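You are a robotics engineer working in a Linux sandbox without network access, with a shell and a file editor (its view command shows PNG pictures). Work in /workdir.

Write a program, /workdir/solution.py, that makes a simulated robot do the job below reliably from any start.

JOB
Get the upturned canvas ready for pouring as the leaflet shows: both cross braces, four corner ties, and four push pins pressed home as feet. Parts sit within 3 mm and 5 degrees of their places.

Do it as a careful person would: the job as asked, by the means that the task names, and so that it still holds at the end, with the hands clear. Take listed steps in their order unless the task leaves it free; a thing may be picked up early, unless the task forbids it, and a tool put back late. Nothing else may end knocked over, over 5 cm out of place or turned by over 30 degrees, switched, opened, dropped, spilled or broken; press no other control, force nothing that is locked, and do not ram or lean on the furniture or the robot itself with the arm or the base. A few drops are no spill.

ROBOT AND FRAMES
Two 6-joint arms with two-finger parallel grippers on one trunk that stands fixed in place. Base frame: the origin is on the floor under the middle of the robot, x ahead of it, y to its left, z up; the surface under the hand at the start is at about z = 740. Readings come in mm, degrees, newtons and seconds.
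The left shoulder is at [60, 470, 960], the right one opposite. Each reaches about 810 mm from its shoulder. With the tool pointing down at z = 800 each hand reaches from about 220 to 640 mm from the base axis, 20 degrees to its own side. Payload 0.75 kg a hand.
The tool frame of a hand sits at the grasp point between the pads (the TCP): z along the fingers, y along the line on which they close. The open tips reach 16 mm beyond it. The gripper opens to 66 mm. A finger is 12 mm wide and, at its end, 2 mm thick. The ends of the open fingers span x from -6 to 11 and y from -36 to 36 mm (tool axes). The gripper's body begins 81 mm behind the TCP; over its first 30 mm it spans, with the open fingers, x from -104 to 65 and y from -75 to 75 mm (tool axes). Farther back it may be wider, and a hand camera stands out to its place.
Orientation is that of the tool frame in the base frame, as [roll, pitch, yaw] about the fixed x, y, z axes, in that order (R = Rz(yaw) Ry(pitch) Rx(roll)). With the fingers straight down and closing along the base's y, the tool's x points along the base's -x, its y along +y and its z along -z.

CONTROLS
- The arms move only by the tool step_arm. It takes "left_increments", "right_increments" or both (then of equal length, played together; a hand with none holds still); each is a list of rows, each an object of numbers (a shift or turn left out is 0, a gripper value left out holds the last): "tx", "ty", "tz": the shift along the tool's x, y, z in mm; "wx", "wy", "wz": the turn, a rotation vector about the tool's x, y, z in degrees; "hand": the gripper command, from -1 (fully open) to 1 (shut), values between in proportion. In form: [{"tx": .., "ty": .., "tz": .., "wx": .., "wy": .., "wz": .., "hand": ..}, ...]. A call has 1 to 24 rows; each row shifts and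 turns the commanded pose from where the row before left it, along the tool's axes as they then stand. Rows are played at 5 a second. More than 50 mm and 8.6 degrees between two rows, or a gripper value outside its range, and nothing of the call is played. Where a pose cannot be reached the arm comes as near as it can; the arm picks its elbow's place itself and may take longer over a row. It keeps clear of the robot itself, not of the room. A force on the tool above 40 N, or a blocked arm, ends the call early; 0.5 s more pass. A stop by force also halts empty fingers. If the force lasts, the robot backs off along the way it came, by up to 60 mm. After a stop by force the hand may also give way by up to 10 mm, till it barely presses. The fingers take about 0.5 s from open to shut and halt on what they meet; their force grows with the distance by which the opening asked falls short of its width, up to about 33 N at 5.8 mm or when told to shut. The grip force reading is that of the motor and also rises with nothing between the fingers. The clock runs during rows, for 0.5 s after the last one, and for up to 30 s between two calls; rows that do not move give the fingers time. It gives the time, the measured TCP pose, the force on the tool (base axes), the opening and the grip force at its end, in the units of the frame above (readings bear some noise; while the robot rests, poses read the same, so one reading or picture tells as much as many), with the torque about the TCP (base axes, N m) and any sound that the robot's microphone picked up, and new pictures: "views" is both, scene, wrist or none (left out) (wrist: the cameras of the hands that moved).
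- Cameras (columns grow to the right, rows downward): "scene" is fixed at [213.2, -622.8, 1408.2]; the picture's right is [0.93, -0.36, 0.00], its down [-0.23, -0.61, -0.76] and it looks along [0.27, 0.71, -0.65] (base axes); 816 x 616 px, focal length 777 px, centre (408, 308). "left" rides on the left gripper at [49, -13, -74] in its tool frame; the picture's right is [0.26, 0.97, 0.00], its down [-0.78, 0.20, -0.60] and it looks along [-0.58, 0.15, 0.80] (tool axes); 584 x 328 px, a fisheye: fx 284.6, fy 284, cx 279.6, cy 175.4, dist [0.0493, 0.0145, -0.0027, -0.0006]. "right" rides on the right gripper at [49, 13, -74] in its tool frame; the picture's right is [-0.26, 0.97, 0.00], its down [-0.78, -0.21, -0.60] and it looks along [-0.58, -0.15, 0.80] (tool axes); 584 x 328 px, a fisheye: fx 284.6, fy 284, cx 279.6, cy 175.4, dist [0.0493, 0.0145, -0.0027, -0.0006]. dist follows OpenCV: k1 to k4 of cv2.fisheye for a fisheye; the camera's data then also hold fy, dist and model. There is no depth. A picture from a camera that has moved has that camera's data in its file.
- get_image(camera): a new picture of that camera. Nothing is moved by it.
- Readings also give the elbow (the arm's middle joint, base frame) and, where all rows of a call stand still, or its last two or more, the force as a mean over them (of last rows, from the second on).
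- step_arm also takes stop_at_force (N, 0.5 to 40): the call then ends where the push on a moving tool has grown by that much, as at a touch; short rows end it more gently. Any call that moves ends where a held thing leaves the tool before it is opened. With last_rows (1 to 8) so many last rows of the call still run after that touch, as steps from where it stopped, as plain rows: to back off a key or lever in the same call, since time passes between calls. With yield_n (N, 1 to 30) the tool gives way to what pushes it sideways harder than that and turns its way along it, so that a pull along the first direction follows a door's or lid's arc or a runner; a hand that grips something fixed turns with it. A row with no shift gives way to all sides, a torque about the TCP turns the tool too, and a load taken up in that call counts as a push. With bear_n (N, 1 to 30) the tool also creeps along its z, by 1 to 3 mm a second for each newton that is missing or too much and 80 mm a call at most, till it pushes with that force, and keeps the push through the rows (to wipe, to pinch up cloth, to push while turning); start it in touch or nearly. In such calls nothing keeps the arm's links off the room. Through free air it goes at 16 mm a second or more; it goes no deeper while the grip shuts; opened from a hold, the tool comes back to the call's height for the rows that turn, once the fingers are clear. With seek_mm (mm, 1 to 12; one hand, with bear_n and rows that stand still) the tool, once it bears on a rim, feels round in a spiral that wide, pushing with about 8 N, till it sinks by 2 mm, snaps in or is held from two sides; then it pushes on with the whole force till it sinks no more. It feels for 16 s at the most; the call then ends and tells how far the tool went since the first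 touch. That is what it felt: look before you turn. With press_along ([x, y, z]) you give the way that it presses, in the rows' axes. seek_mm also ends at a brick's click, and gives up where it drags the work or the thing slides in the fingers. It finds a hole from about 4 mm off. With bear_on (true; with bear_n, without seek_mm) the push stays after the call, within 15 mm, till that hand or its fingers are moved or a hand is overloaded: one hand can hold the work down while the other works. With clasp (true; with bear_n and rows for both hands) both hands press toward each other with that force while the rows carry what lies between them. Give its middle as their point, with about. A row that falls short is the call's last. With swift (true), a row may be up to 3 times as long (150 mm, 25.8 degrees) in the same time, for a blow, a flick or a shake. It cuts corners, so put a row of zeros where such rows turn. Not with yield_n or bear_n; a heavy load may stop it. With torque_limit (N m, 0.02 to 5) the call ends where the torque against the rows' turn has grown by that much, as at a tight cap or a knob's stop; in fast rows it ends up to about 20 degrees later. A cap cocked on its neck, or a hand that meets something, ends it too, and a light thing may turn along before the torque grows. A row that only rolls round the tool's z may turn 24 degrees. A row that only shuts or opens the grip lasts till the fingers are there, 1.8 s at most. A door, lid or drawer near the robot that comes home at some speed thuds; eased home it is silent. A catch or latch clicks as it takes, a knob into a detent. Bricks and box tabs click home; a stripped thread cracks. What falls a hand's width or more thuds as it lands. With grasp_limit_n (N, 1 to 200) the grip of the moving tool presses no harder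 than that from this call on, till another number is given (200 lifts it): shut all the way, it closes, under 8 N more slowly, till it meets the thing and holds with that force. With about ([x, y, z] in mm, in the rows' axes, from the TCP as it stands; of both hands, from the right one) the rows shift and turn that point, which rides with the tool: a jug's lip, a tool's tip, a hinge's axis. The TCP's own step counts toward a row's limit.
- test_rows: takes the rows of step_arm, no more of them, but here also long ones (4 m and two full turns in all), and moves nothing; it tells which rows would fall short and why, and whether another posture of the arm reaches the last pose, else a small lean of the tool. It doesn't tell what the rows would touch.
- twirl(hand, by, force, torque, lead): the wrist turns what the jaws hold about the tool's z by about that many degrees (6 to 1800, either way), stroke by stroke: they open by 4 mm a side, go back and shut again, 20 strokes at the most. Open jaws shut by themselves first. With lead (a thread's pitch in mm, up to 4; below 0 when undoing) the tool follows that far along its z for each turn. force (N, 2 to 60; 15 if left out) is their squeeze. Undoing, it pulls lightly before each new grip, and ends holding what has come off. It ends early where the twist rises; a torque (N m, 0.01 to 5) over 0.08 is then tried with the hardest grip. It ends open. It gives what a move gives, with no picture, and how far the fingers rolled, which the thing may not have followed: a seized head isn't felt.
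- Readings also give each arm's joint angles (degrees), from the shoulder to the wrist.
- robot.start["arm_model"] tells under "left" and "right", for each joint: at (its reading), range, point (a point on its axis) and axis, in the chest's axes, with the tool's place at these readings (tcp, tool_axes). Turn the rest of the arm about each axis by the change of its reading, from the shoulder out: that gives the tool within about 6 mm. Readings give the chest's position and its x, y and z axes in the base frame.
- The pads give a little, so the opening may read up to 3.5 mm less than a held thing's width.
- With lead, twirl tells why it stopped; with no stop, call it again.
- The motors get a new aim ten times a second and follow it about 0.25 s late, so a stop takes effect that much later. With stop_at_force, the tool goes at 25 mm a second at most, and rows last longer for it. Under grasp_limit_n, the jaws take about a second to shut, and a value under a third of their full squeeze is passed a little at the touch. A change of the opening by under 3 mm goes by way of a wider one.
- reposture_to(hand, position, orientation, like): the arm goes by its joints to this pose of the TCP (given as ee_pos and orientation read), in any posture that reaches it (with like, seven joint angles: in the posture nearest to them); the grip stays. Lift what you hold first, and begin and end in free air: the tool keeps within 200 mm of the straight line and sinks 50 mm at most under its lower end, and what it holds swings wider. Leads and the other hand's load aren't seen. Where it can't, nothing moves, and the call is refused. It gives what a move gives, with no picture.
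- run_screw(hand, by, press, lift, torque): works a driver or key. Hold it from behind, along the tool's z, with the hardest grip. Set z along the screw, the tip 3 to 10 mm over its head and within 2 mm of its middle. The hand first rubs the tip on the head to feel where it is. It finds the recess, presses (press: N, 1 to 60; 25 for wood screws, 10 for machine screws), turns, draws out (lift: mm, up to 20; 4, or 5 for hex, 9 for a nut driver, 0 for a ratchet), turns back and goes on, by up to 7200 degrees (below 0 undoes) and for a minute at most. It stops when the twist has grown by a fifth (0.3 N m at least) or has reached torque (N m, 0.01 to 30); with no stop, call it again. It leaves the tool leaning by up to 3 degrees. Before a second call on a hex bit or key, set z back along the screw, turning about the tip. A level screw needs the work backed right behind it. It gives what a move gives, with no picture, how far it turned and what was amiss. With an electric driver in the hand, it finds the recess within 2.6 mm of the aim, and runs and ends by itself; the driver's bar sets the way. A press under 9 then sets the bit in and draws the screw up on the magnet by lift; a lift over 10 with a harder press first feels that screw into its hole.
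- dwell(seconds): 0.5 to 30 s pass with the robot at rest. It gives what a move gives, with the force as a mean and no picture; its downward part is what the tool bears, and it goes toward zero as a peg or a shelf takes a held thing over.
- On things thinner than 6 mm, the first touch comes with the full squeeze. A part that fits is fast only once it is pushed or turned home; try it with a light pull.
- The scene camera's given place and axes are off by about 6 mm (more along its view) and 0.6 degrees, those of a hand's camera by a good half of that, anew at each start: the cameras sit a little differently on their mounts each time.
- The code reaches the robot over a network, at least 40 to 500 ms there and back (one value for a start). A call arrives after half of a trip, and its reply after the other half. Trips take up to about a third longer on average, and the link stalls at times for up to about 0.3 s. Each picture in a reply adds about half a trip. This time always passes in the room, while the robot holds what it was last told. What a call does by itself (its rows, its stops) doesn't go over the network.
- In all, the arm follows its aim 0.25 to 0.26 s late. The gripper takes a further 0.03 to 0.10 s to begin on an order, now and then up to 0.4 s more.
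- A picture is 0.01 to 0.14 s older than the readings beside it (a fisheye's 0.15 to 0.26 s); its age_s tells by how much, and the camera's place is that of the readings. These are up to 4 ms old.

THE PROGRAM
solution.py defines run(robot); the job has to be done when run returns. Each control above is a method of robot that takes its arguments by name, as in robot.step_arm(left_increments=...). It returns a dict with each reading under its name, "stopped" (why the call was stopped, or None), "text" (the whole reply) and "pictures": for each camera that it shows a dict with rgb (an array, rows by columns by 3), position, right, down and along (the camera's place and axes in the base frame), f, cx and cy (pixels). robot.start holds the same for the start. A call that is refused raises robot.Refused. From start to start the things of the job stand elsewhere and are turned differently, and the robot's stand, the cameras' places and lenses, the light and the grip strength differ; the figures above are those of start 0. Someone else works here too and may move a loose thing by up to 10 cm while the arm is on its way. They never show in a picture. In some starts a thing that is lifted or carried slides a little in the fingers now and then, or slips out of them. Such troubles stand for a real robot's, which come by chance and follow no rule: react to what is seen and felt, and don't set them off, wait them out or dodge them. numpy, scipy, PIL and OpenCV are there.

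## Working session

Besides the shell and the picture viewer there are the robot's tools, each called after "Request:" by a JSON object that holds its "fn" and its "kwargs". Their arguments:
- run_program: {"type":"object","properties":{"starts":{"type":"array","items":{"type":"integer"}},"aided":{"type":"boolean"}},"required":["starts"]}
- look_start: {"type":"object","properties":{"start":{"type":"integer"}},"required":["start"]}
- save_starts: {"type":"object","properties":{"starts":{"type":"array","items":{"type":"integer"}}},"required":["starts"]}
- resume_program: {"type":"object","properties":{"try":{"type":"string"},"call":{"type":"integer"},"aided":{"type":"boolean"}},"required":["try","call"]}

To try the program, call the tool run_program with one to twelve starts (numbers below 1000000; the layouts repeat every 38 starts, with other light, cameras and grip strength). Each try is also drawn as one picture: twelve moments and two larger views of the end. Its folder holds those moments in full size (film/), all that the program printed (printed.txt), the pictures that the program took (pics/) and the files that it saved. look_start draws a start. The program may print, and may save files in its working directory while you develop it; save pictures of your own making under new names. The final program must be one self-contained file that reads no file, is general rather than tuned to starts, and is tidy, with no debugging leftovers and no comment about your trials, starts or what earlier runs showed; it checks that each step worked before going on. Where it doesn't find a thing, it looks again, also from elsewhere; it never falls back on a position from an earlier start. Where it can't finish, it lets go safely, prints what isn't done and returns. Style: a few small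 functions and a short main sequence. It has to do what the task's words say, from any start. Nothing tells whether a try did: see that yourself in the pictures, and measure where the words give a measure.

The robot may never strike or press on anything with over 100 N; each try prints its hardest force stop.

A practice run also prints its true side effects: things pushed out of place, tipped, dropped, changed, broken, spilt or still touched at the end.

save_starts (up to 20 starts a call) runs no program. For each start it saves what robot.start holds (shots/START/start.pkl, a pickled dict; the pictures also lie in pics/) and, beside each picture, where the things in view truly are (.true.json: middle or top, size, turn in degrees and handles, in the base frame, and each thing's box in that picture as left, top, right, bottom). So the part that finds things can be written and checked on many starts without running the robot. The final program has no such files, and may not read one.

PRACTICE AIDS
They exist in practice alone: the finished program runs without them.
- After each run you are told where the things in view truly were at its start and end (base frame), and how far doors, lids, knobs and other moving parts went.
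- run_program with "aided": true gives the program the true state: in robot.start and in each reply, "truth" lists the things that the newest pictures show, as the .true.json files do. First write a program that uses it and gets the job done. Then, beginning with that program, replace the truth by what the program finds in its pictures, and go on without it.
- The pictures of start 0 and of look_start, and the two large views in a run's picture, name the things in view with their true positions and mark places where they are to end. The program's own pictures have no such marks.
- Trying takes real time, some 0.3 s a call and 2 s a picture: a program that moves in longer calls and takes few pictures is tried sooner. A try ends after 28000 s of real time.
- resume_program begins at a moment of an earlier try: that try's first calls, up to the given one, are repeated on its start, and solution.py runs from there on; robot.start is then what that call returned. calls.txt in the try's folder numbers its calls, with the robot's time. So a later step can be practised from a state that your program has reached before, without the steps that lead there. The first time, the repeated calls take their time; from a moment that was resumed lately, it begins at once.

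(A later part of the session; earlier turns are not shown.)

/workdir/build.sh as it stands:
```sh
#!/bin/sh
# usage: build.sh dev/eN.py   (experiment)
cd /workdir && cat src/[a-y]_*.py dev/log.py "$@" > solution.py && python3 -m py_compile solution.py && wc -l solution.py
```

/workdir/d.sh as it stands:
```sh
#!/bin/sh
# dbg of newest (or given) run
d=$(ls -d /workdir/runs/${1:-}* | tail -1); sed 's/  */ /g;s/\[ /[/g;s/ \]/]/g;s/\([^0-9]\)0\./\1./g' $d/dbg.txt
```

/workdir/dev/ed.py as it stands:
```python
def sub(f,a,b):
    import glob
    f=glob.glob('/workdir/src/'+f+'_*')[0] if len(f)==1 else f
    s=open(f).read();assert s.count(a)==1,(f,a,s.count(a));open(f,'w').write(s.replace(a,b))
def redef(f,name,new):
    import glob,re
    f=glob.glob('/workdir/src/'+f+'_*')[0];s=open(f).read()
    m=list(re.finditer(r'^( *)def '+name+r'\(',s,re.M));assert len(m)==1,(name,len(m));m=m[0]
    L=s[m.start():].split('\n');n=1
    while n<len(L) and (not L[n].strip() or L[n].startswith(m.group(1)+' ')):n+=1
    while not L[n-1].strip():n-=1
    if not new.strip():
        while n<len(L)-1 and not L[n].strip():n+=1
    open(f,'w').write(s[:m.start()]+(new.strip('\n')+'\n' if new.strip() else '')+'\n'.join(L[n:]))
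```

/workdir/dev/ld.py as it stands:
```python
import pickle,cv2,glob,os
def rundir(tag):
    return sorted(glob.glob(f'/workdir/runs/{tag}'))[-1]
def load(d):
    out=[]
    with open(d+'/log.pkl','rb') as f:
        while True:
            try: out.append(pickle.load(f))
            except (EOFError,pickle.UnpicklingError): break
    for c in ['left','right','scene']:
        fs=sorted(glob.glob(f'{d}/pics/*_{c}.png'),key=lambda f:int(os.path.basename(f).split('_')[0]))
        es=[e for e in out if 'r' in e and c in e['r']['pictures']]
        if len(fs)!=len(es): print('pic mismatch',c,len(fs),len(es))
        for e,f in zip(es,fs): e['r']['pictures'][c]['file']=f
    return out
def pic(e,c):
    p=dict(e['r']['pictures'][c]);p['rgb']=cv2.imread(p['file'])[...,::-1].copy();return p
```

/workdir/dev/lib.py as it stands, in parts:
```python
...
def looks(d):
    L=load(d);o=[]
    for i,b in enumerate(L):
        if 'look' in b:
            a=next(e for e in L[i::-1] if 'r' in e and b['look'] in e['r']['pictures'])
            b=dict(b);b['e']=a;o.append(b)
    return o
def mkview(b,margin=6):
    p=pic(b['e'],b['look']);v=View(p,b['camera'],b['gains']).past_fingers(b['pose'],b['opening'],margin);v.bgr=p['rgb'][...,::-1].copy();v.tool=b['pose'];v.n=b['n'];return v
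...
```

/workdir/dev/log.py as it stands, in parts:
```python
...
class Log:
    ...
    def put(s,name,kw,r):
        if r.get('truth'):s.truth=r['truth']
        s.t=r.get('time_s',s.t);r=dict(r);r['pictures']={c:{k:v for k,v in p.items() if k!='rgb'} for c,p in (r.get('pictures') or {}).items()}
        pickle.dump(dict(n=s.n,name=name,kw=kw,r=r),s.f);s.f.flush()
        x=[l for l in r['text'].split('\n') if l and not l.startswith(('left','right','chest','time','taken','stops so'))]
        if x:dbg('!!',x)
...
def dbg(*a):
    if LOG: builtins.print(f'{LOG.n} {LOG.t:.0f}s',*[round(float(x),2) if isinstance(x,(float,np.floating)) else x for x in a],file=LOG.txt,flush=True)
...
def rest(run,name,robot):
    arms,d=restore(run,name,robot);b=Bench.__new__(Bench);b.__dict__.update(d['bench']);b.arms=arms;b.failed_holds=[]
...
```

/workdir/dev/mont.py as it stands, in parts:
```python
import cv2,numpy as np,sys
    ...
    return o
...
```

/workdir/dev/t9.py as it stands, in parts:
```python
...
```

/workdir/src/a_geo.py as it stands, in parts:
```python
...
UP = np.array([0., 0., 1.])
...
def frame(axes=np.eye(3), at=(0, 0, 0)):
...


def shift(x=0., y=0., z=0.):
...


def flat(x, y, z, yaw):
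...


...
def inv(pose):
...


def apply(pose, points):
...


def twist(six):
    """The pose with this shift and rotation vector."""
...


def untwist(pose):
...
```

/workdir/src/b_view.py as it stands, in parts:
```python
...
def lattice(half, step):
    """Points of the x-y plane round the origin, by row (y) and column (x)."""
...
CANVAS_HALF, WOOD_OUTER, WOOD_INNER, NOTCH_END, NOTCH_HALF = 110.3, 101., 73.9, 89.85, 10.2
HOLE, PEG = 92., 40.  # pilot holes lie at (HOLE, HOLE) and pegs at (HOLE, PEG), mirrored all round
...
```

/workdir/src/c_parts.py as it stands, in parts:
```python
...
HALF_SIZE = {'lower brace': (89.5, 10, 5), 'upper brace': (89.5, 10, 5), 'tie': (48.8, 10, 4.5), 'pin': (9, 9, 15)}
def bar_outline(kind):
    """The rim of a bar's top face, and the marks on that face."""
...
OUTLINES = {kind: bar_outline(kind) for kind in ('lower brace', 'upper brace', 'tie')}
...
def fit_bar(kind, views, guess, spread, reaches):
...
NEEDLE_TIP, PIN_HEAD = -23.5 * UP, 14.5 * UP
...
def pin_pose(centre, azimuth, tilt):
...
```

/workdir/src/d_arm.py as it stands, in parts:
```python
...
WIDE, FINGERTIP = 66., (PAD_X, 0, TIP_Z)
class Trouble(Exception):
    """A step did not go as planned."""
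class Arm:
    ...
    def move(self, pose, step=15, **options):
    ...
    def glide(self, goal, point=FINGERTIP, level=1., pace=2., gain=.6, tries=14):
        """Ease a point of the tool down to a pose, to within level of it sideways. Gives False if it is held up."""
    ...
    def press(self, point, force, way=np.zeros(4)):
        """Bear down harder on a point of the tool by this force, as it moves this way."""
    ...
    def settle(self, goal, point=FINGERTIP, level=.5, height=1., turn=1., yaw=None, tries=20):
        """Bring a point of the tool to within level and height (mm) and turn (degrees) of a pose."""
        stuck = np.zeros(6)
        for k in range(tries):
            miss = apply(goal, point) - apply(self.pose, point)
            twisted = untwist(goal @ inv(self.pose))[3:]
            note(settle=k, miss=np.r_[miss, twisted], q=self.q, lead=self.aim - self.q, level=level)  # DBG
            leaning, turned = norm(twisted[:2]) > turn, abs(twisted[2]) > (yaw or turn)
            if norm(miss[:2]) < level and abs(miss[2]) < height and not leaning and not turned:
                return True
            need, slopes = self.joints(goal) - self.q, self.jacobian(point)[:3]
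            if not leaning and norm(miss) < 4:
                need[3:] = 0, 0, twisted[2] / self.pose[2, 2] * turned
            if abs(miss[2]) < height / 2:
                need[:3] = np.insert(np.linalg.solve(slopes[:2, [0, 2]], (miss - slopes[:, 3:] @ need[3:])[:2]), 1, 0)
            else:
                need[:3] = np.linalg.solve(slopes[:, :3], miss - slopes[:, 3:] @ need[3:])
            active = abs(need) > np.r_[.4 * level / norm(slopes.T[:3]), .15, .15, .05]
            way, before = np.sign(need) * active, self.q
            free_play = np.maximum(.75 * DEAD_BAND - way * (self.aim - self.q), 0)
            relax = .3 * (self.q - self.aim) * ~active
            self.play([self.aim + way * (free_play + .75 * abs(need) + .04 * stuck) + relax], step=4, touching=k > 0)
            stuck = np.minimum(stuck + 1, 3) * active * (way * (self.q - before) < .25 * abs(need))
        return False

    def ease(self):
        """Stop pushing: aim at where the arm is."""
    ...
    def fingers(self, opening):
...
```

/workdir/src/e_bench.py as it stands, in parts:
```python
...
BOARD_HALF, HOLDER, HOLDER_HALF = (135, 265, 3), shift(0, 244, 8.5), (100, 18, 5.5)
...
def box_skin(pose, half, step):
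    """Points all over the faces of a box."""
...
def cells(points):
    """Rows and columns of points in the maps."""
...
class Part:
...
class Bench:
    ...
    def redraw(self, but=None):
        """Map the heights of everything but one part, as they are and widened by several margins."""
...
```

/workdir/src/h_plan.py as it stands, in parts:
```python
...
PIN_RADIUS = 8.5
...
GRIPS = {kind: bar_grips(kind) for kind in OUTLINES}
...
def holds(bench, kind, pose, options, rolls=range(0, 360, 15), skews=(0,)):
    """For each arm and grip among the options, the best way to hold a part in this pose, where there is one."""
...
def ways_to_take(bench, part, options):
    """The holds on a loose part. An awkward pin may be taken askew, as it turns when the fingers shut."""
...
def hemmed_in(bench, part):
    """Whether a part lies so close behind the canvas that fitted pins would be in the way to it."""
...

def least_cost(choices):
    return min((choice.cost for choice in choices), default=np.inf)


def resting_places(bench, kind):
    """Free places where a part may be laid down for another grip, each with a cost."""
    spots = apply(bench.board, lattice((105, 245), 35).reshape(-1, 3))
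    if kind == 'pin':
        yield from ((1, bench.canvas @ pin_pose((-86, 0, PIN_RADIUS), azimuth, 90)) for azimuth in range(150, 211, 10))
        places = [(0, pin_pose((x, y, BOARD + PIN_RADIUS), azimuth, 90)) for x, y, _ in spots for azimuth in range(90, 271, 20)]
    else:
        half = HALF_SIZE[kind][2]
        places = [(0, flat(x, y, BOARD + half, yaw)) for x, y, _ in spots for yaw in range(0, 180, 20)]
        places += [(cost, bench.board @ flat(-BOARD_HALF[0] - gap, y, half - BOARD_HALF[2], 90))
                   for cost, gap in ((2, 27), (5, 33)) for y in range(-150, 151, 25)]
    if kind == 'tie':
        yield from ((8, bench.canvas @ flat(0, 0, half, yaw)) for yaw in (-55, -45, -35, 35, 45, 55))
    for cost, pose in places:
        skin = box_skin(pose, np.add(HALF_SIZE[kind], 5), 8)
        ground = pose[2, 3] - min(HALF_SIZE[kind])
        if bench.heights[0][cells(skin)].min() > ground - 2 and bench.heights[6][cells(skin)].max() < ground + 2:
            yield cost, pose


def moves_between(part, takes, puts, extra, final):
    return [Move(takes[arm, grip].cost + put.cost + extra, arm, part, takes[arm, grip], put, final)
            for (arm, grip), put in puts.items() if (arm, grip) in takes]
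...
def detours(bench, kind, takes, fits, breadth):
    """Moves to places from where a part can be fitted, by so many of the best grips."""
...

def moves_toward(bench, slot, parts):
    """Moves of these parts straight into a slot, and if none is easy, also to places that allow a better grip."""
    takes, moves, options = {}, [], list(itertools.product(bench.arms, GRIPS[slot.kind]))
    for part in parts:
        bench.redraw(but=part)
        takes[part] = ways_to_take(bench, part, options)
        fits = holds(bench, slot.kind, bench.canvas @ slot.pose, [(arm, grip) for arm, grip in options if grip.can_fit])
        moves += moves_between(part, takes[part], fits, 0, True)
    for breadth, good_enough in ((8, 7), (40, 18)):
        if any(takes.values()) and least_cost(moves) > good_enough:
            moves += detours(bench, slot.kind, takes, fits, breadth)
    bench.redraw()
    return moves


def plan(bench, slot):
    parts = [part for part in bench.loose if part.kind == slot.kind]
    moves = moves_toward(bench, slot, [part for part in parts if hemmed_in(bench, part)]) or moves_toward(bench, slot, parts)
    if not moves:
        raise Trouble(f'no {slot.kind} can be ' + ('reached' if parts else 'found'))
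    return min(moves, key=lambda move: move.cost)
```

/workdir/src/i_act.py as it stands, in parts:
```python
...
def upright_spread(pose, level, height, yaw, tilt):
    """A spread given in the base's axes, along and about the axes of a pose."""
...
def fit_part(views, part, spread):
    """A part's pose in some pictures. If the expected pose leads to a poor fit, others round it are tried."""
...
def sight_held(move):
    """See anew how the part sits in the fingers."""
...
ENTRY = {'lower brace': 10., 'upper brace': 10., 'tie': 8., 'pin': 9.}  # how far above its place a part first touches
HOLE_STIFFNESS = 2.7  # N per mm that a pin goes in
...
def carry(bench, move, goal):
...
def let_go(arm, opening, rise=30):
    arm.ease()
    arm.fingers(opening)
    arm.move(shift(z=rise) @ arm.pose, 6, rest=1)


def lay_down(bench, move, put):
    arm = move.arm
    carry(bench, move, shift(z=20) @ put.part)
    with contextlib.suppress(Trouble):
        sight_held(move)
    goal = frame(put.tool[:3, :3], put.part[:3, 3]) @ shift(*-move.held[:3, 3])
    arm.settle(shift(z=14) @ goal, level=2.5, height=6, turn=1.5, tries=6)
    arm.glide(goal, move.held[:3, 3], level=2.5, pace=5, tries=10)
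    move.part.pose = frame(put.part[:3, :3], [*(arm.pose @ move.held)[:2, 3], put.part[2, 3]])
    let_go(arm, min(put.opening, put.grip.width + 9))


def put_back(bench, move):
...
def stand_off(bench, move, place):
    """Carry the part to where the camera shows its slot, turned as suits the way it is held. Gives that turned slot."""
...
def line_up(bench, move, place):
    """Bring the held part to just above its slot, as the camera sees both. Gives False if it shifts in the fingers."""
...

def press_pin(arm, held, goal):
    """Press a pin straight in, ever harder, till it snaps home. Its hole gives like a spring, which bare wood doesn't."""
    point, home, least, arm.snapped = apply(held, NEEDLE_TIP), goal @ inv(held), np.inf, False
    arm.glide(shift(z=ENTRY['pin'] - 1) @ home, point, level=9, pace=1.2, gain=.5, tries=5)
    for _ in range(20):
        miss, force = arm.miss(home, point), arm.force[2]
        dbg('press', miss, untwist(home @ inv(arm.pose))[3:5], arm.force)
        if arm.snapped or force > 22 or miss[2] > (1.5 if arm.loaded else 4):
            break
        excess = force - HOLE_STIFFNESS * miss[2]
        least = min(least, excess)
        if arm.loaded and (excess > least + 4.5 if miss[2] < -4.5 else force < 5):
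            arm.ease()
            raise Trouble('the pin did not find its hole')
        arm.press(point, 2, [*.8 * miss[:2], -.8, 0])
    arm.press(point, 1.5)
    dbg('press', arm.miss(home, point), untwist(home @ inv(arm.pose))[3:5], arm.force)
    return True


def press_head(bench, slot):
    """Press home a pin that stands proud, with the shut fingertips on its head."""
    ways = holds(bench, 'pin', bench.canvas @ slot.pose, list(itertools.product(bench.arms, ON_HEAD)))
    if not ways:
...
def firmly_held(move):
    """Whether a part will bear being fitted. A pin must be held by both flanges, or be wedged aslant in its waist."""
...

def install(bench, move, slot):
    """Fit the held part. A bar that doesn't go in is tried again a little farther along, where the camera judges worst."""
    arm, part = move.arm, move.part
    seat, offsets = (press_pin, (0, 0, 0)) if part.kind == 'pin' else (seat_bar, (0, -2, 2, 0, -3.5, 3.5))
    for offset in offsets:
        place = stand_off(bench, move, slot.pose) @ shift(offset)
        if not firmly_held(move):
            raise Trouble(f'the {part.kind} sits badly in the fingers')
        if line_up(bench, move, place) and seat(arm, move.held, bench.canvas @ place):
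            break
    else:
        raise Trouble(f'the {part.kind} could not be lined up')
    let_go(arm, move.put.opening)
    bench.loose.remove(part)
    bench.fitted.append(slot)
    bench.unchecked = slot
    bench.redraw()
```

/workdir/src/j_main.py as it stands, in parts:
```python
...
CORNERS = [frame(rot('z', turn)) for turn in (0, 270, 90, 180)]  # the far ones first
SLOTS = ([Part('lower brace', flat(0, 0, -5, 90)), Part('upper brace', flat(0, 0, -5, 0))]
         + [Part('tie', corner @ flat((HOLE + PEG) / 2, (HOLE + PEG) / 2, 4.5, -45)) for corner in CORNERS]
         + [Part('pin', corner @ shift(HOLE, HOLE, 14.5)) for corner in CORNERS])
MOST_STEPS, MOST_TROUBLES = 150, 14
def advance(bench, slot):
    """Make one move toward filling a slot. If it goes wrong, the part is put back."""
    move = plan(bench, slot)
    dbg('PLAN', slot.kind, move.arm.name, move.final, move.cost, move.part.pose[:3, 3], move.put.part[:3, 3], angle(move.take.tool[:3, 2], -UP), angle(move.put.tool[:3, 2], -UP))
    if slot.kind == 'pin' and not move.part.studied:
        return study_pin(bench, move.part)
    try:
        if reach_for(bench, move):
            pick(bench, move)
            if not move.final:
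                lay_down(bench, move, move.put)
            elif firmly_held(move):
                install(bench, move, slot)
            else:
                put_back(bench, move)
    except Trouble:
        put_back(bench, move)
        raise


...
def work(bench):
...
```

View /workdir/tmp/a.jpg

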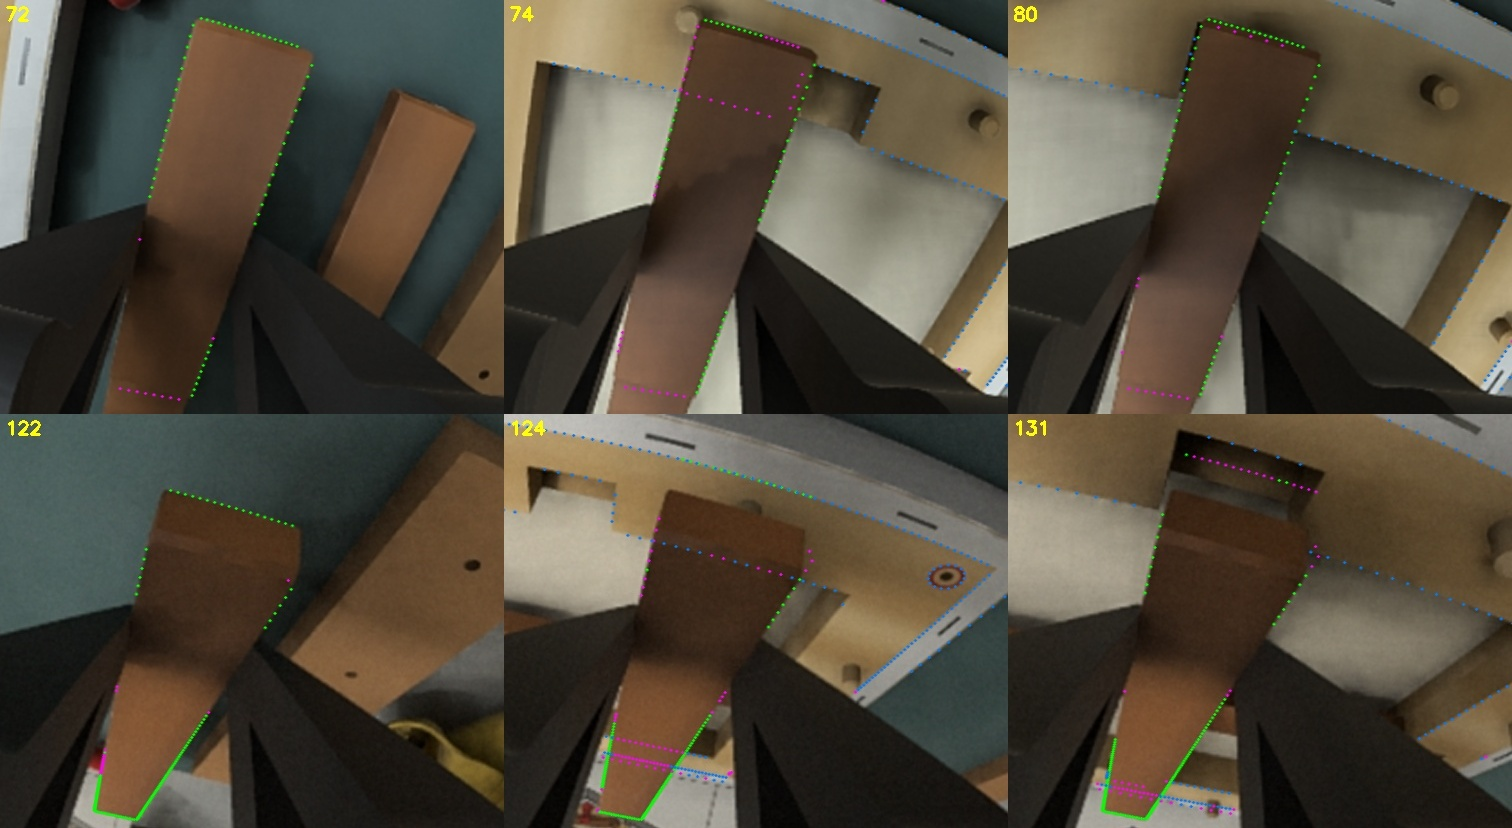

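```bash
cd /workdir/dev && cat > hb.py <<'E'
from lib import *
import re
for f in sorted(glob.glob('../runs/02[45]_*/dbg.txt')+glob.glob('../runs/03[15]_*/dbg.txt')):
    ev=[(int(m[1]),np.array(m[3].split(),float)) for l in open(f) for m in [re.match(r'(\d+) \S+ held (1[89]\S*) \S+ \S+ \[(.*?)\]',l)] if m]
    big=[(i,n,d) for i,(n,d) in enumerate(ev) if abs(d[0])>2.2]
    if not big:continue
    d0=f[:-8];L=load(d0);B={b['n']:b for b in looks(d0)}
    for i,n,d in big:
        e=[e for e in L if e['n']==n and 'fit' in e and e['kind']!='canvas'][0]
        if e['kind']=='pin':continue
        g=e['fit']@inv(twist(d));v=mkview(B[n]);F=[fit_bar(e['kind'],[v],g,(2,.7,2,1,3,1),r) for r in ((5,3,2,2),(14,10,7,5,3,2,2))]+[fit_part([v],Part(e['kind'],g),(2,.7,2,1,3,1))]
        nx=ev[i+1] if i+1<len(ev) else (0,[0])
        print(f.split('/')[2],n,e['kind'][:3],d[[0,2,4]],'next',nx[0]-n,nx[1][0],[(round(float(untwist(inv(g)@x.pose)[0]),1),round(x.matched*x.share)) for x in F])
E
python3 hb.py
```

```text
024_start22 70 low [ 3.5  -0.47  0.6 ] next 2 0.07 [(0.8, 93), (0.8, 93), (3.5, 103)]
024_start22 136 upp [ 7.82 -0.56  1.18] next 3 0.28 [(0.7, 49), (0.4, 51), (7.8, 74)]
024_start23 72 low [-4.66 -0.04 -0.28] next 7 4.67 [(-1.6, 69), (-1.7, 71), (-4.7, 91)]
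024_start23 79 low [ 4.67 -0.42  0.37] next 6 -0.15 [(2.1, 68), (1.9, 68), (4.7, 94)]
024_start25 80 low [ 2.6  -0.46  0.27] next 6 0.16 [(0.3, 84), (2.5, 90), (2.6, 99)]
024_start31 74 low [ 4.76 -3.52 -0.87] next 2 1.52 [(1.1, 99), (1.1, 99), (4.8, 103)]
024_start31 201 upp [ 7.58 -1.58  1.04] next 2 0.02 [(2.1, 128), (2.1, 128), (7.6, 163)]
024_start31 265 upp [ 3.97 -0.43  0.43] next 2 1.68 [(0.7, 120), (4.0, 152), (4.0, 152)]
024_start33 180 tie [-2.66  0.43  1.59] next 2 0.17 [(-1.4, 63), (-2.7, 110), (-2.7, 110)]
025_start12 67 low [ 2.27 -0.29  0.29] next 2 0.11 [(-0.2, 98), (2.3, 103), (2.3, 103)]
025_start12 108 upp [ 8.21 -1.1   1.05] next 3 0.15 [(1.7, 74), (1.7, 74), (8.2, 113)]
025_start14 167 low [ 3.99 -2.53  0.51] next 2 0.33 [(0.9, 65), (1.0, 66), (4.0, 75)]
025_start14 214 upp [ 3.63 -0.64  0.59] next 7 3.48 [(3.7, 118), (3.7, 114), (3.7, 118)]
025_start14 221 upp [ 3.48 -0.52  0.54] next 10 0.1 [(1.5, 103), (3.5, 140), (3.5, 140)]
025_start22 72 low [ 3.4  -0.88  0.32] next 45 -0.02 [(0.7, 94), (3.4, 100), (3.4, 100)]
025_start22 164 upp [ 7.23 -1.09  0.69] next 2 0.8 [(-0.2, 62), (-0.2, 62), (7.2, 76)]
025_start31 70 low [ 3.26 -0.44  0.9 ] next 2 0.28 [(0.4, 76), (0.4, 76), (3.3, 77)]
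025_start31 139 upp [ 4.08 -1.37  0.19] next 3 1.29 [(4.1, 115), (4.1, 115), (4.1, 115)]
025_start31 148 upp [ 2.53 -0.37  0.45] next 3 -0.05 [(-0.4, 138), (2.5, 172), (2.5, 172)]
031_start20 69 low [ 5.1  -0.78  0.06] next 2 -5.79 [(1.3, 88), (1.4, 88), (5.1, 105)]
031_start20 71 low [-5.79  0.71 -0.1 ] next 7 5.99 [(-2.7, 54), (-2.9, 54), (-5.7, 72)]
031_start20 78 low [ 5.99 -1.35  0.14] next 8 -0.17 [(3.3, 63), (3.3, 62), (5.9, 82)]
031_start20 124 upp [-5.05  0.1  -0.58] next 7 -1.0 [(0.1, 115), (0.2, 116), (0.2, 116)]
031_start21 72 low [ 5.69 -0.43 -0.07] next 2 -5.93 [(1.6, 103), (1.6, 103), (5.7, 118)]
031_start21 74 low [-5.93  0.21 -0.64] next 9 6.21 [(-2.7, 73), (-2.7, 73), (-5.9, 81)]
031_start21 83 low [ 6.21 -0.71  0.5 ] next 9 0.03 [(2.5, 90), (1.5, 89), (6.2, 105)]
031_start25 81 low [ 4.51 -5.48 -0.04] next 8 -0.05 [(0.7, 67), (0.7, 67), (4.6, 83)]
031_start27 72 low [ 3.78 -0.53 -0.03] next 2 -3.21 [(0.8, 107), (3.8, 123), (3.8, 123)]
031_start27 74 low [-3.21 -0.11 -0.19] next 6 3.18 [(-2.1, 54), (-3.1, 71), (-3.2, 75)]
031_start27 80 low [ 3.18 -0.35  0.24] next 3 -0.02 [(0.3, 114), (3.2, 129), (3.2, 129)]
031_start32 108 upp [5.41 0.19 0.17] next 2 2.16 [(0.4, 85), (0.4, 85), (5.4, 122)]
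031_start36 71 low [ 2.98 -1.    0.19] next 2 0.28 [(-0.1, 99), (3.0, 114), (3.0, 114)]
031_start69 74 low [ 3.77 -0.41 -0.11] next 2 0.25 [(0.6, 73), (0.6, 73), (3.8, 88)]
031_start69 123 upp [ 6.54 -0.99  0.66] next 2 0.04 [(0.9, 71), (0.9, 71), (6.5, 96)]
035_start30 132 upp [-4.05 -0.14 -0.49] next 6 4.38 [(0.6, 87), (0.6, 87), (-4.0, 90)]
035_start30 138 upp [ 4.38 -0.14  0.4 ] next 7 -0.07 [(2.6, 82), (2.6, 83), (4.4, 111)]
035_start35 75 low [ 2.99 -0.64 -0.03] next 2 -0.13 [(0.2, 89), (2.7, 94), (3.0, 104)]
035_start35 122 upp [ 6.19  0.32 -0.4 ] next 3 0.09 [(0.2, 67), (0.9, 69), (6.2, 103)]
035_start37 82 low [-7.11  2.13  0.26] next 9 7.33 [(-0.4, 25), (-0.4, 26), (-7.1, 37)]
035_start37 91 low [ 7.33 -2.33 -0.43] next 11 0.65 [(-0.2, 35), (3.0, 53), (7.3, 76)]
035_start40 106 upp [ 6.1  -0.65  0.61] next 2 0.27 [(-0.0, 87), (-0.0, 87), (6.1, 128)]
035_start42 74 low [ 2.57 -1.48 -0.38] next 11 -0.07 [(0.9, 63), (2.5, 78), (2.5, 78)]
035_start42 118 upp [ 5.74 -2.73  2.07] next 3 0.23 [(0.0, 69), (0.0, 69), (5.7, 98)]
035_start46 74 low [-4.25  1.78  0.24] next 2 4.3 [(-0.1, 102), (-0.1, 102), (-4.3, 119)]
035_start46 76 low [ 4.3  -1.85  0.06] next 8 -0.25 [(1.9, 86), (1.9, 86), (4.3, 98)]
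035_start46 116 upp [ 7.75 -2.09  1.04] next 3 2.14 [(1.4, 54), (1.4, 55), (7.8, 87)]
```

```bash
cd /workdir/dev && cat > hb2.py <<'E'
from lib import *
import re,lib,sys
from multiprocessing import Pool
SIG=[(0,-6,0),(.45,-6,0),(.7,-6,0),(.9,-6,0),(.6,-6,2)]
def one(f):
    d0=f[:-8];L=load(d0);B={b['n']:b for b in looks(d0)}
    ev=[(int(m[1]),m[2],np.array(m[3].split(),float)) for l in open(f) for m in [re.match(r'(\d+) \S+ (held|sight) .*?\[(.*?)\]',l)] if m]
    plans=[int(l.split()[0]) for l in open(f) if ' PLAN ' in l]
    G={}
    for n,w,d in ev:
        e=[e for e in L if e['n']==n and 'fit' in e and e['kind']!='canvas'][0]
        if e['kind']!='pin':G.setdefault(max(p for p in plans if p<n),[]).append((n,w,e['kind'],e['fit'],e['fit']@inv(twist(d)),mkview(B[n])))
    out=[]
    for k,sig in enumerate(SIG):
        lib.LESS_RED=sig
        for kind in OUTLINES:OUTLINES[kind]=bar_outline(kind)
        for g in G.values():
            corr=np.eye(4);prev=None
            for n,w,kind,fit,guess,v in g:
                guess=guess@corr
                r=fit_part([v],Part(kind,guess),(2,.7,2,1,3,1) if w=='held' else upright_spread(guess,4,1.5,5,4))
                if r.share<.3:break
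                out.append((k,kind=='tie',f'{prev}>{w}',r.share,*untwist(inv(guess)@r.pose),*untwist(inv(fit)@r.pose)[[0,2]],f.split('/')[2],n));corr=inv(fit)@r.pose;prev=w
    return out
if __name__=='__main__':
    R=sum(Pool(8).map(one,sorted(glob.glob('../runs/03[15]_*/dbg.txt'))),[])
    for tie in (0,1):
      for w in ('None>sight','sight>sight','sight>held','held>held'):
        for k,sig in enumerate(SIG):
            A=np.array([r[3:12] for r in R if r[:3]==(k,tie,w)]);print('tie' if tie else 'brace',w,sig,len(A),'share',np.percentile(A[:,0],[5,50]),'dx',np.percentile(abs(A[:,1]),[50,90,100]),'dz',np.percentile(abs(A[:,3]),[50,90]),'mean',A[:,[1,3]].mean(0),'vs old',np.median(A[:,7:],0))
E
nproc; time python3 hb2.py
```

```text
2
brace None>sight (0, -6, 0) 71 share [0.93 0.99] dx [ 1.48  5.01 33.17] dz [1.13 1.87] mean [-2.37  0.54] vs old [-0.01  0.01]
brace None>sight (0.45, -6, 0) 71 share [0.88 0.98] dx [ 2.72  5.65 36.2 ] dz [2.04 3.09] mean [-3.44  1.87] vs old [-0.91  1.2 ]
brace None>sight (0.7, -6, 0) 71 share [0.85 0.96] dx [ 3.52  6.51 39.58] dz [2.6  4.15] mean [-4.23  2.66] vs old [-1.56  1.94]
brace None>sight (0.9, -6, 0) 71 share [0.84 0.92] dx [ 4.34  8.35 42.8 ] dz [3.1 5.4] mean [-4.92  3.24] vs old [-2.31  2.44]
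brace None>sight (0.6, -6, 2) 71 share [0.84 0.95] dx [ 3.68  6.71 43.04] dz [2.74 3.96] mean [-4.35  2.75] vs old [-1.58  1.89]
brace sight>sight (0, -6, 0) 65 share [0.88 0.95] dx [0.99 3.33 4.83] dz [0.72 1.88] mean [ 1.09 -0.39] vs old [-0.  0.]
brace sight>sight (0.45, -6, 0) 65 share [0.86 0.94] dx [0.84 3.7  6.57] dz [0.54 1.58] mean [ 0.38 -0.32] vs old [-0.59  0.99]
brace sight>sight (0.7, -6, 0) 65 share [0.82 0.92] dx [1.12 4.2  9.26] dz [0.71 1.38] mean [-0.04 -0.47] vs old [-1.43  1.57]
brace sight>sight (0.9, -6, 0) 65 share [0.79 0.89] dx [ 1.7   5.25 16.18] dz [1.03 2.18] mean [ 0.17 -0.74] vs old [-1.41  1.64]
brace sight>sight (0.6, -6, 2) 65 share [0.81 0.91] dx [1.18 4.25 9.28] dz [0.77 1.36] mean [-0.14 -0.43] vs old [-1.56  1.46]
brace sight>held (0, -6, 0) 51 share [0.75 0.87] dx [0.55 5.72 7.69] dz [0.69 1.97] mean [1.02 0.34] vs old [-0.  0.]
brace sight>held (0.45, -6, 0) 51 share [0.72 0.88] dx [ 0.69  5.82 12.  ] dz [0.66 1.86] mean [ 1.77 -0.63] vs old [-0.04  0.08]
brace sight>held (0.7, -6, 0) 51 share [0.67 0.87] dx [ 0.9   9.11 13.89] dz [1.21 2.82] mean [ 2.77 -1.38] vs old [-0.06  0.07]
brace sight>held (0.9, -6, 0) 51 share [0.66 0.83] dx [ 0.93  8.87 15.87] dz [1.53 3.18] mean [ 3.12 -1.67] vs old [-0.1  -0.01]
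brace sight>held (0.6, -6, 2) 51 share [0.67 0.85] dx [ 0.89 10.1  14.11] dz [1.21 3.01] mean [ 2.93 -1.42] vs old [-0.1   0.14]
brace held>held (0, -6, 0) 125 share [0.63 0.86] dx [0.17 2.39 7.39] dz [0.32 1.51] mean [ 0.17 -0.29] vs old [-0.  0.]
brace held>held (0.45, -6, 0) 125 share [0.67 0.79] dx [0.23 2.77 9.81] dz [0.45 1.77] mean [ 0.13 -0.2 ] vs old [-0.06  0.1 ]
brace held>held (0.7, -6, 0) 125 share [0.61 0.72] dx [0.68 3.99 7.71] dz [0.61 2.3 ] mean [-0.02  0.12] vs old [-0.1   0.21]
brace held>held (0.9, -6, 0) 125 share [0.6 0.7] dx [ 0.83  4.15 12.65] dz [0.85 2.61] mean [-0.04  0.02] vs old [-0.25  0.22]
brace held>held (0.6, -6, 2) 125 share [0.6  0.72] dx [ 0.61  4.09 10.02] dz [0.83 2.46] mean [-0.32  0.01] vs old [-0.15  0.26]
tie None>sight (0, -6, 0) 122 share [0.96 1.  ] dx [0.38 1.   3.72] dz [0.74 1.56] mean [-0.02  0.37] vs old [ 0. -0.]
tie None>sight (0.45, -6, 0) 122 share [0.93 1.  ] dx [0.42 1.18 3.42] dz [0.91 2.43] mean [-0.19  0.94] vs old [-0.07  0.5 ]
tie None>sight (0.7, -6, 0) 122 share [0.79 0.98] dx [0.48 1.56 3.53] dz [1.15 3.2 ] mean [-0.33  1.34] vs old [-0.15  0.86]
tie None>sight (0.9, -6, 0) 122 share [0.76 0.94] dx [0.46 1.99 4.05] dz [1.5  3.82] mean [-0.44  1.66] vs old [-0.22  1.08]
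tie None>sight (0.6, -6, 2) 122 share [0.79 0.97] dx [0.46 1.69 4.32] dz [1.4  3.41] mean [-0.39  1.53] vs old [-0.18  1.01]
tie sight>sight (0, -6, 0) 121 share [0.95 1.  ] dx [0.19 0.57 1.57] dz [0.24 0.84] mean [ 0.02 -0.13] vs old [ 0. -0.]
tie sight>sight (0.45, -6, 0) 121 share [0.93 0.99] dx [0.23 0.64 1.52] dz [0.27 1.01] mean [ 0.07 -0.23] vs old [-0.04  0.4 ]
tie sight>sight (0.7, -6, 0) 121 share [0.81 0.98] dx [0.25 0.73 1.92] dz [0.34 1.11] mean [ 0.08 -0.23] vs old [-0.11  0.79]
tie sight>sight (0.9, -6, 0) 121 share [0.78 0.95] dx [0.26 0.82 2.44] dz [0.4  1.38] mean [ 0.07 -0.31] vs old [-0.15  1.05]
tie sight>sight (0.6, -6, 2) 121 share [0.78 0.97] dx [0.23 0.69 1.21] dz [0.34 1.12] mean [ 0.1  -0.29] vs old [-0.12  0.99]
tie sight>held (0, -6, 0) 121 share [0.86 0.95] dx [0.28 0.86 1.98] dz [0.49 1.22] mean [-0.01  0.46] vs old [ 0. -0.]
tie sight>held (0.45, -6, 0) 121 share [0.86 0.94] dx [0.31 0.93 2.3 ] dz [0.37 1.15] mean [ 0.13 -0.04] vs old [ 0.02 -0.02]
tie sight>held (0.7, -6, 0) 121 share [0.82 0.93] dx [0.37 1.12 2.69] dz [0.56 1.49] mean [ 0.29 -0.38] vs old [ 0.03 -0.01]
tie sight>held (0.9, -6, 0) 121 share [0.79 0.91] dx [0.42 1.41 3.21] dz [0.69 1.98] mean [ 0.42 -0.58] vs old [0.04 0.03]
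tie sight>held (0.6, -6, 2) 121 share [0.77 0.92] dx [0.37 1.14 2.71] dz [0.63 1.77] mean [ 0.32 -0.45] vs old [0.03 0.07]
tie held>held (0, -6, 0) 232 share [0.71 0.87] dx [0.12 0.37 0.73] dz [0.21 0.62] mean [-0.01 -0.17] vs old [ 0. -0.]
tie held>held (0.45, -6, 0) 232 share [0.74 0.9 ] dx [0.12 0.37 0.76] dz [0.23 0.57] mean [-0.04 -0.1 ] vs old [-0.02  0.04]
tie held>held (0.7, -6, 0) 232 share [0.75 0.89] dx [0.13 0.44 1.09] dz [0.26 0.73] mean [-0.05 -0.08] vs old [-0.02  0.06]
tie held>held (0.9, -6, 0) 232 share [0.76 0.88] dx [0.13 0.46 1.08] dz [0.32 0.93] mean [-0.05 -0.08] vs old [-0.01  0.06]
tie held>held (0.6, -6, 2) 232 share [0.75 0.89] dx [0.14 0.43 1.  ] dz [0.29 0.78] mean [-0.04 -0.11] vs old [-0.02  0.07]
real	4m44.249s
user	9m10.052s
sys	0m3.096s
```

```bash
cd /workdir/dev && python3 - <<'E'
from ed import *
redef('i','press_pin','''def press_pin(arm, held, goal):
    """Press a pin straight in, ever harder, till it snaps home. Gives False if it misses its hole.

    The hole gives like a spring, which bare wood doesn't. A pin that has gone in is left there whatever happens,
    as pulling at it would lift the canvas.
    """
    point, home, least, arm.snapped = apply(held, NEEDLE_TIP), goal @ inv(held), np.inf, False
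    arm.glide(shift(z=ENTRY['pin'] - 1) @ home, point, level=9, pace=1.2, gain=.5, tries=5)
    with contextlib.suppress(Trouble):
        for _ in range(20):
            miss, force = arm.miss(home, point), arm.force[2]
            dbg('press', miss, untwist(home @ inv(arm.pose))[3:5], arm.force)
            if arm.snapped or force > 22 or miss[2] > (1.5 if arm.loaded else 4):
                break
            excess = force - HOLE_STIFFNESS * miss[2]
            least = min(least, excess)
            if arm.loaded and (miss[2] < -7.3 and excess > least + 4.5 or miss[2] > -4.5 and force < 5):
                return False
            arm.press(point, 2, [*.8 * miss[:2], -.8, 0])
        arm.press(point, 1.5)
    dbg('press', arm.miss(home, point), untwist(home @ inv(arm.pose))[3:5], arm.force)
    return True
''')
sub('i','''        arm.ease()
        arm.move(shift(z=15) @ arm.pose, 5)
        return False
    arm.press(FINGERTIP''','''        return False
    arm.press(FINGERTIP''')
redef('i','install','''def install(bench, move, slot):
    """Fit the held part. If it doesn't go in, it is tried a little nearer or farther, which the camera judges worst."""
    arm, part = move.arm, move.part
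    seat, offsets = press_pin if part.kind == 'pin' else seat_bar, [0, -2, 2, -3.5, 3.5]
    for _ in range(len(offsets)):
        place = stand_off(bench, move, slot.pose) @ shift(offsets[0])
        if not firmly_held(move):
            raise Trouble(f'the {part.kind} sits badly in the fingers')
        if line_up(bench, move, place):
            if seat(arm, move.held, bench.canvas @ place):
                break
            offsets.pop(0)
            dbg('MISSED')
            arm.ease()
            arm.move(shift(z=15) @ arm.pose, 5)
    else:
        raise Trouble(f'the {part.kind} would not go in')
    bench.loose.remove(part)
    bench.fitted.append(slot)
    bench.unchecked = slot
    bench.redraw()
    let_go(arm, move.put.opening)
''')
redef('i','lay_down','''def lay_down(bench, move, put):
    """Set the part on a place, with the hand as planned there however the part has turned in the fingers."""
    arm, place = move.arm, frame(put.tool[:3, :3], put.part[:3, 3])
    carry(bench, move, shift(z=20) @ place @ frame(move.held[:3, :3]))
    with contextlib.suppress(Trouble):
        sight_held(move)
    goal = place @ shift(*-move.held[:3, 3])
    arm.settle(shift(z=14) @ goal, level=2.5, height=6, turn=1.5, tries=6)
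    arm.glide(goal, move.held[:3, 3], level=2.5, pace=5, tries=10)
    move.part.pose = frame(put.part[:3, :3], [*(arm.pose @ move.held)[:2, 3], put.part[2, 3]])
    let_go(arm, min(put.opening, put.grip.width + 9))
''')
sub('h','''def least_cost(choices):''','''def propped(bench, part):
    """Whether a pin leans on the near side of the canvas, where a nudge would send it rolling off the table."""
    x, y, _ = apply(inv(bench.canvas), part.pose[:3, 3])
    return part.kind == 'pin' and abs(part.pose[2, 2]) > .4 and -27 < x + CANVAS_HALF < 0 and abs(y) < CANVAS_HALF + 10


def least_cost(choices):''')
redef('h','resting_places','''def resting_places(bench, kind):
    """Free places where a part may be laid down for another grip, each with a cost: on the canvas, board or table."""
    spots = [(0, spot) for spot in lattice((105, 245), 35).reshape(-1, 3) + BOARD_HALF[2] * UP]
    if kind == 'pin':
        if len(bench.fitted) >= 6:
            yield from ((1, bench.canvas @ pin_pose((-86, 0, PIN_RADIUS), azimuth, 90)) for azimuth in range(150, 211, 10))
        spots += [(3, np.array([x, y, -BOARD_HALF[2]])) for x in (120, 150) for y in (300, 335, 370)]
        places = [(cost, pin_pose(apply(bench.board, spot + PIN_RADIUS * UP), azimuth, 90))
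                  for cost, spot in spots for azimuth in range(90, 271, 20)]
    else:
        half = HALF_SIZE[kind][2]
        if kind == 'tie':
            yield from ((8, bench.canvas @ flat(0, 0, half, yaw)) for yaw in (-55, -45, -35, 35, 45, 55))
        places = [(cost, bench.board @ flat(*spot + half * UP, yaw)) for cost, spot in spots for yaw in range(0, 180, 20)]
        places += [(cost, bench.board @ flat(-BOARD_HALF[0] - gap, y, half - BOARD_HALF[2], 90))
                   for cost, gap in ((2, 27), (5, 33)) for y in range(-150, 151, 25)]
    for cost, pose in places:
        under = cells(box_skin(pose, np.add(HALF_SIZE[kind], 5), 8))
        ground = pose[2, 3] - min(HALF_SIZE[kind])
        if bench.heights[0][under].min() > ground - 2 and bench.heights[6][under].max() < ground + 2:
            yield cost + (bench.heights[14][under].max() > ground + 2), pose
''')
redef('h','moves_toward','''def moves_toward(bench, slot, parts, due=True):
    """Moves of these parts straight into a slot that is due, and if none is easy, to places that allow a better grip."""
    takes, moves, options = {}, [], list(itertools.product(bench.arms, GRIPS[slot.kind]))
    for part in parts:
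        bench.redraw(but=part)
        takes[part] = ways_to_take(bench, part, options)
        fits = holds(bench, slot.kind, bench.canvas @ slot.pose, [(arm, grip) for arm, grip in options if grip.can_fit])
        if due:
            moves += moves_between(part, takes[part], fits, 0, True)
    for breadth, good_enough in ((8, 7), (40, 18)):
        if any(takes.values()) and least_cost(moves) > good_enough:
            moves += detours(bench, slot.kind, takes, fits, breadth)
    bench.redraw()
    return moves
''')
redef('h','plan','''def plan(bench, slot):
    """The next move toward filling a slot. A propped pin is first laid somewhere safe."""
    parts = [part for part in bench.loose if part.kind == slot.kind]
    moves = (moves_toward(bench, PIN_SLOTS[0], [part for part in bench.loose if propped(bench, part)], due=False)
             or moves_toward(bench, slot, [part for part in parts if hemmed_in(bench, part)])
             or moves_toward(bench, slot, parts))
    if not moves:
        raise Trouble(f'no {slot.kind} can be ' + ('reached' if parts else 'found'))
    return min(moves, key=lambda move: move.cost)
''')
sub('j','''SLOTS = ([Part('lower brace', flat(0, 0, -5, 90)), Part('upper brace', flat(0, 0, -5, 0))]
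         + [Part('tie', corner @ flat((HOLE + PEG) / 2, (HOLE + PEG) / 2, 4.5, -45)) for corner in CORNERS]
         + [Part('pin', corner @ shift(HOLE, HOLE, 14.5)) for corner in CORNERS])''','''BRACE_SLOTS = [Part('lower brace', flat(0, 0, -5, 90)), Part('upper brace', flat(0, 0, -5, 0))]
TIE_SLOTS = [Part('tie', corner @ flat((HOLE + PEG) / 2, (HOLE + PEG) / 2, 4.5, -45)) for corner in CORNERS]
PIN_SLOTS = [Part('pin', corner @ shift(HOLE, HOLE, 14.5)) for corner in CORNERS]
SLOTS = BRACE_SLOTS + TIE_SLOTS + PIN_SLOTS  # in the canvas's frame, in the leaflet's order''')
sub('j',"if slot.kind == 'pin' and not move.part.studied:","if move.part.kind == 'pin' and not move.part.studied:")
sub('j',"dbg('PLAN', slot.kind,","dbg('PLAN', move.part.kind,")
E
sed -i '/M=moves_toward/,$d' t9.py; python3 t9.py 035_start37:0_57 035_start30:6_368 031_start26:2_200; tail -c 200 ../src/h_plan.py | cat -A | tail -4; cd ..; cat s.sh; cat > dev/e33.py <<'E'
def run(robot):
    global MOST_STEPS
    robot=Log(robot)
    bench=rest('035_start37','0_57',robot);MOST_STEPS=3
    work(bench)
E
./build.sh dev/e33.py
```

```text
035_start37:0_57 right False 11.4 [352.74  45.96 761.56] [443.  -46.  754.5] 90.0 2.727344983665849 0.25 2.997497081756592
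035_start30:6_368 left False 8.8 [588.23 111.99 752.7 ] [335.  129.  754.5] -53.434948822922 0.7519615111148286 0.25 4.563436269760132
031_start26:2_200 right False 16.7 [ 585.58 -223.77  749.84] [316.  -92.  744.5] 90.0 1.039667939213364 1.0 0.9855709075927734
        raise Trouble(f'no {slot.kind} can be ' + ('reached' if parts else 'found'))$
    return min(moves, key=lambda move: move.cost)$
$
$
#!/bin/sh
# one-line summaries of runs
for d in /workdir/runs/$1*; do python3 - $d <<'P'
import sys,re
d=sys.argv[1];o=[];last=''
try:L=open(d+'/dbg.txt').read().split('\n')[:-1]
except Exception:L=[]
for l in L:
    w=l.split()
    if len(w)<3:continue
    if w[2]=='CHECK':
        m=re.search(r'TRUE \[(.*)\] t(\d+)',l);k=w[3][0].upper()
        if m:
            v=[float(x) for x in m.group(1).split()];t=int(m.group(2));t=min(t,180-t);e=sum(x*x for x in v)**.5
            o.append(k+(f'({e:.1f},{t})@{w[0]}' if e>1.8 or t>2 else ''))
        else:o.append(k)
    elif w[2]=='TROUBLE':o.append(f'[{w[0]} '+' '.join(w[3:])[:70]+']')
    elif w[2]=='PLAN':o.append('.' if 'True' in l else ',')
    elif w[2]=='down' and last=='down':o.append('~')
    elif w[2]=='!!' and 'snap' not in l and 'left the tool' not in l:o.append('{'+l[:60]+'}')
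    last=w[2]
print(d.split('/')[-1],*(L[-1].split()[:2] if L else ''),''.join(o))
P
done
1766 solution.py
```

Request:
{"fn": "resume_program", "kwargs": {"try": "035_start37", "call": 57, "aided": true}}

```text
start 37: the program ran to its end; ended at 190 s after 42 calls; force stops 0; side effects: none; picture: runs/036_start37/film.png
truly, at the start (base frame, mm): upturned canvas middle [485.0, -48.0, 759.0], turned -90.0 degrees; cross brace middle [485.0, 98.0, 751.0], turned -180.0 degrees; cross brace middle [485.0, 146.0, 751.0], turned -180.0 degrees; corner tie middle [384.0, -232.0, 750.0], turned -121.0 degrees; corner tie middle [459.0, -246.0, 750.0], turned -92.0 degrees; corner tie middle [511.0, -246.0, 750.0], turned -89.0 degrees; corner tie middle [563.0, -246.0, 750.0], turned -94.0 degrees; red push pin middle [358.0, 43.0, 759.0], turned -4.0 degrees; red push pin middle [459.0, 196.0, 767.0], turned 90.0 degrees; red push pin middle [659.0, 222.0, 749.0], turned 80.0 degrees; red push pin middle [622.0, 182.0, 753.0], turned -89.0 degrees; prep board middle [485.0, -48.0, 748.0], turned -90.0 degrees; yellow t-shirt middle [462.0, 330.0, 763.0], its own corners (two of the hem, then the upper outer ends) [[371.0, 339.0, 742.0], [420.0, 261.0, 755.0], [487.0, 229.0, 751.0], [460.0, 437.0, 741.0]], the middle of its top edge [553.0, 266.0, 754.0], 24% lying open; purple t-shirt middle [449.0, -447.0, 761.0], its own corners (two of the hem, then the upper outer ends) [[406.0, -455.0, 745.0], [392.0, -428.0, 742.0], [435.0, -492.0, 741.0], [392.0, -374.0, 741.0]], the middle of its top edge [488.0, -458.0, 746.0], 27% lying open
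truly, at the end (base frame, mm): upturned canvas middle [485.0, -48.0, 759.0], turned -90.0 degrees; cross brace middle [515.0, 93.0, 751.0], turned -180.0 degrees; cross brace middle [485.0, 146.0, 751.0], turned -180.0 degrees; corner tie middle [384.0, -232.0, 750.0], turned -121.0 degrees; corner tie middle [459.0, -246.0, 750.0], turned -92.0 degrees; corner tie middle [511.0, -246.0, 750.0], turned -89.0 degrees; corner tie middle [563.0, -246.0, 750.0], turned -94.0 degrees; red push pin middle [452.0, -51.0, 758.0], turned -11.0 degrees; red push pin middle [459.0, 196.0, 767.0], turned 90.0 degrees; red push pin middle [659.0, 222.0, 749.0], turned 80.0 degrees; red push pin middle [622.0, 182.0, 753.0], turned -89.0 degrees; prep board middle [485.0, -48.0, 748.0], turned -90.0 degrees; yellow t-shirt middle [462.0, 330.0, 763.0], its own corners (two of the hem, then the upper outer ends) [[371.0, 339.0, 742.0], [420.0, 261.0, 755.0], [487.0, 229.0, 751.0], [460.0, 437.0, 741.0]], the middle of its top edge [553.0, 266.0, 754.0], 24% lying open; teal paint jar middle [400.0, -650.0, 772.0], turned -100.0 degrees; purple t-shirt middle [449.0, -447.0, 761.0], its own corners (two of the hem, then the upper outer ends) [[406.0, -455.0, 745.0], [392.0, -428.0, 742.0], [435.0, -492.0, 741.0], [392.0, -374.0, 741.0]], the middle of its top edge [488.0, -458.0, 746.0], 27% lying open; gold paint jar middle [385.0, -735.0, 772.0], turned -83.0 degrees
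```

```bash
cd /workdir; ./d.sh 036_start37 | grep -v -E 'cross|firm' | cut -c1-200 | head -24
```

```text
57 122s PLAN pin right False 11.4 [352.74 45.96 761.56] [443. -46. 754.5] 27.88 15.0
57 122s viewpoints left 19.83
61 136s pin [352.68 46.56 761.31] [.62 .45 .64] [.95 .86] 188 [1.43 1.28]
63 140s pin [352.63 46.65 761.23] [.62 .44 .65] [.97 .86] 280 [2.19 1.3]
63 140s PLAN pin left False 10.63 [352.63 46.65 761.23] [443. -46. 754.5] 11.45 40.0
66 152s sight pin 82 1.0 [1.01 .14 1.7 .17 1.2 -.01]
70 155s sight pin 70 .99 [-.28 .1 -.66 -.31 -.3 -.04]
77 162s at [.84 -.27 1.55 .27] [-1.3 1.1 1.5]
78 163s shut 15.8 18
80 165s held 15.8 69 .91 [.16 1.37 -.48 -5.44 -.3 .02]
82 169s held 15.8 70 .9 [.08 -.05 -.37 -.31 -1.16 .01]
93 181s PLAN lower brace left True 7.23 [478.11 99.28 748.73] [477.51 -47.37 759.] 23.9 24.0
95 186s sight lower brace 173 .96 [-.01 -1.07 2.89 -3.28 .04 .24]
99 190s sight lower brace 167 .8 [22.1 -4.46 1.12 3.86 .52 .11]
```

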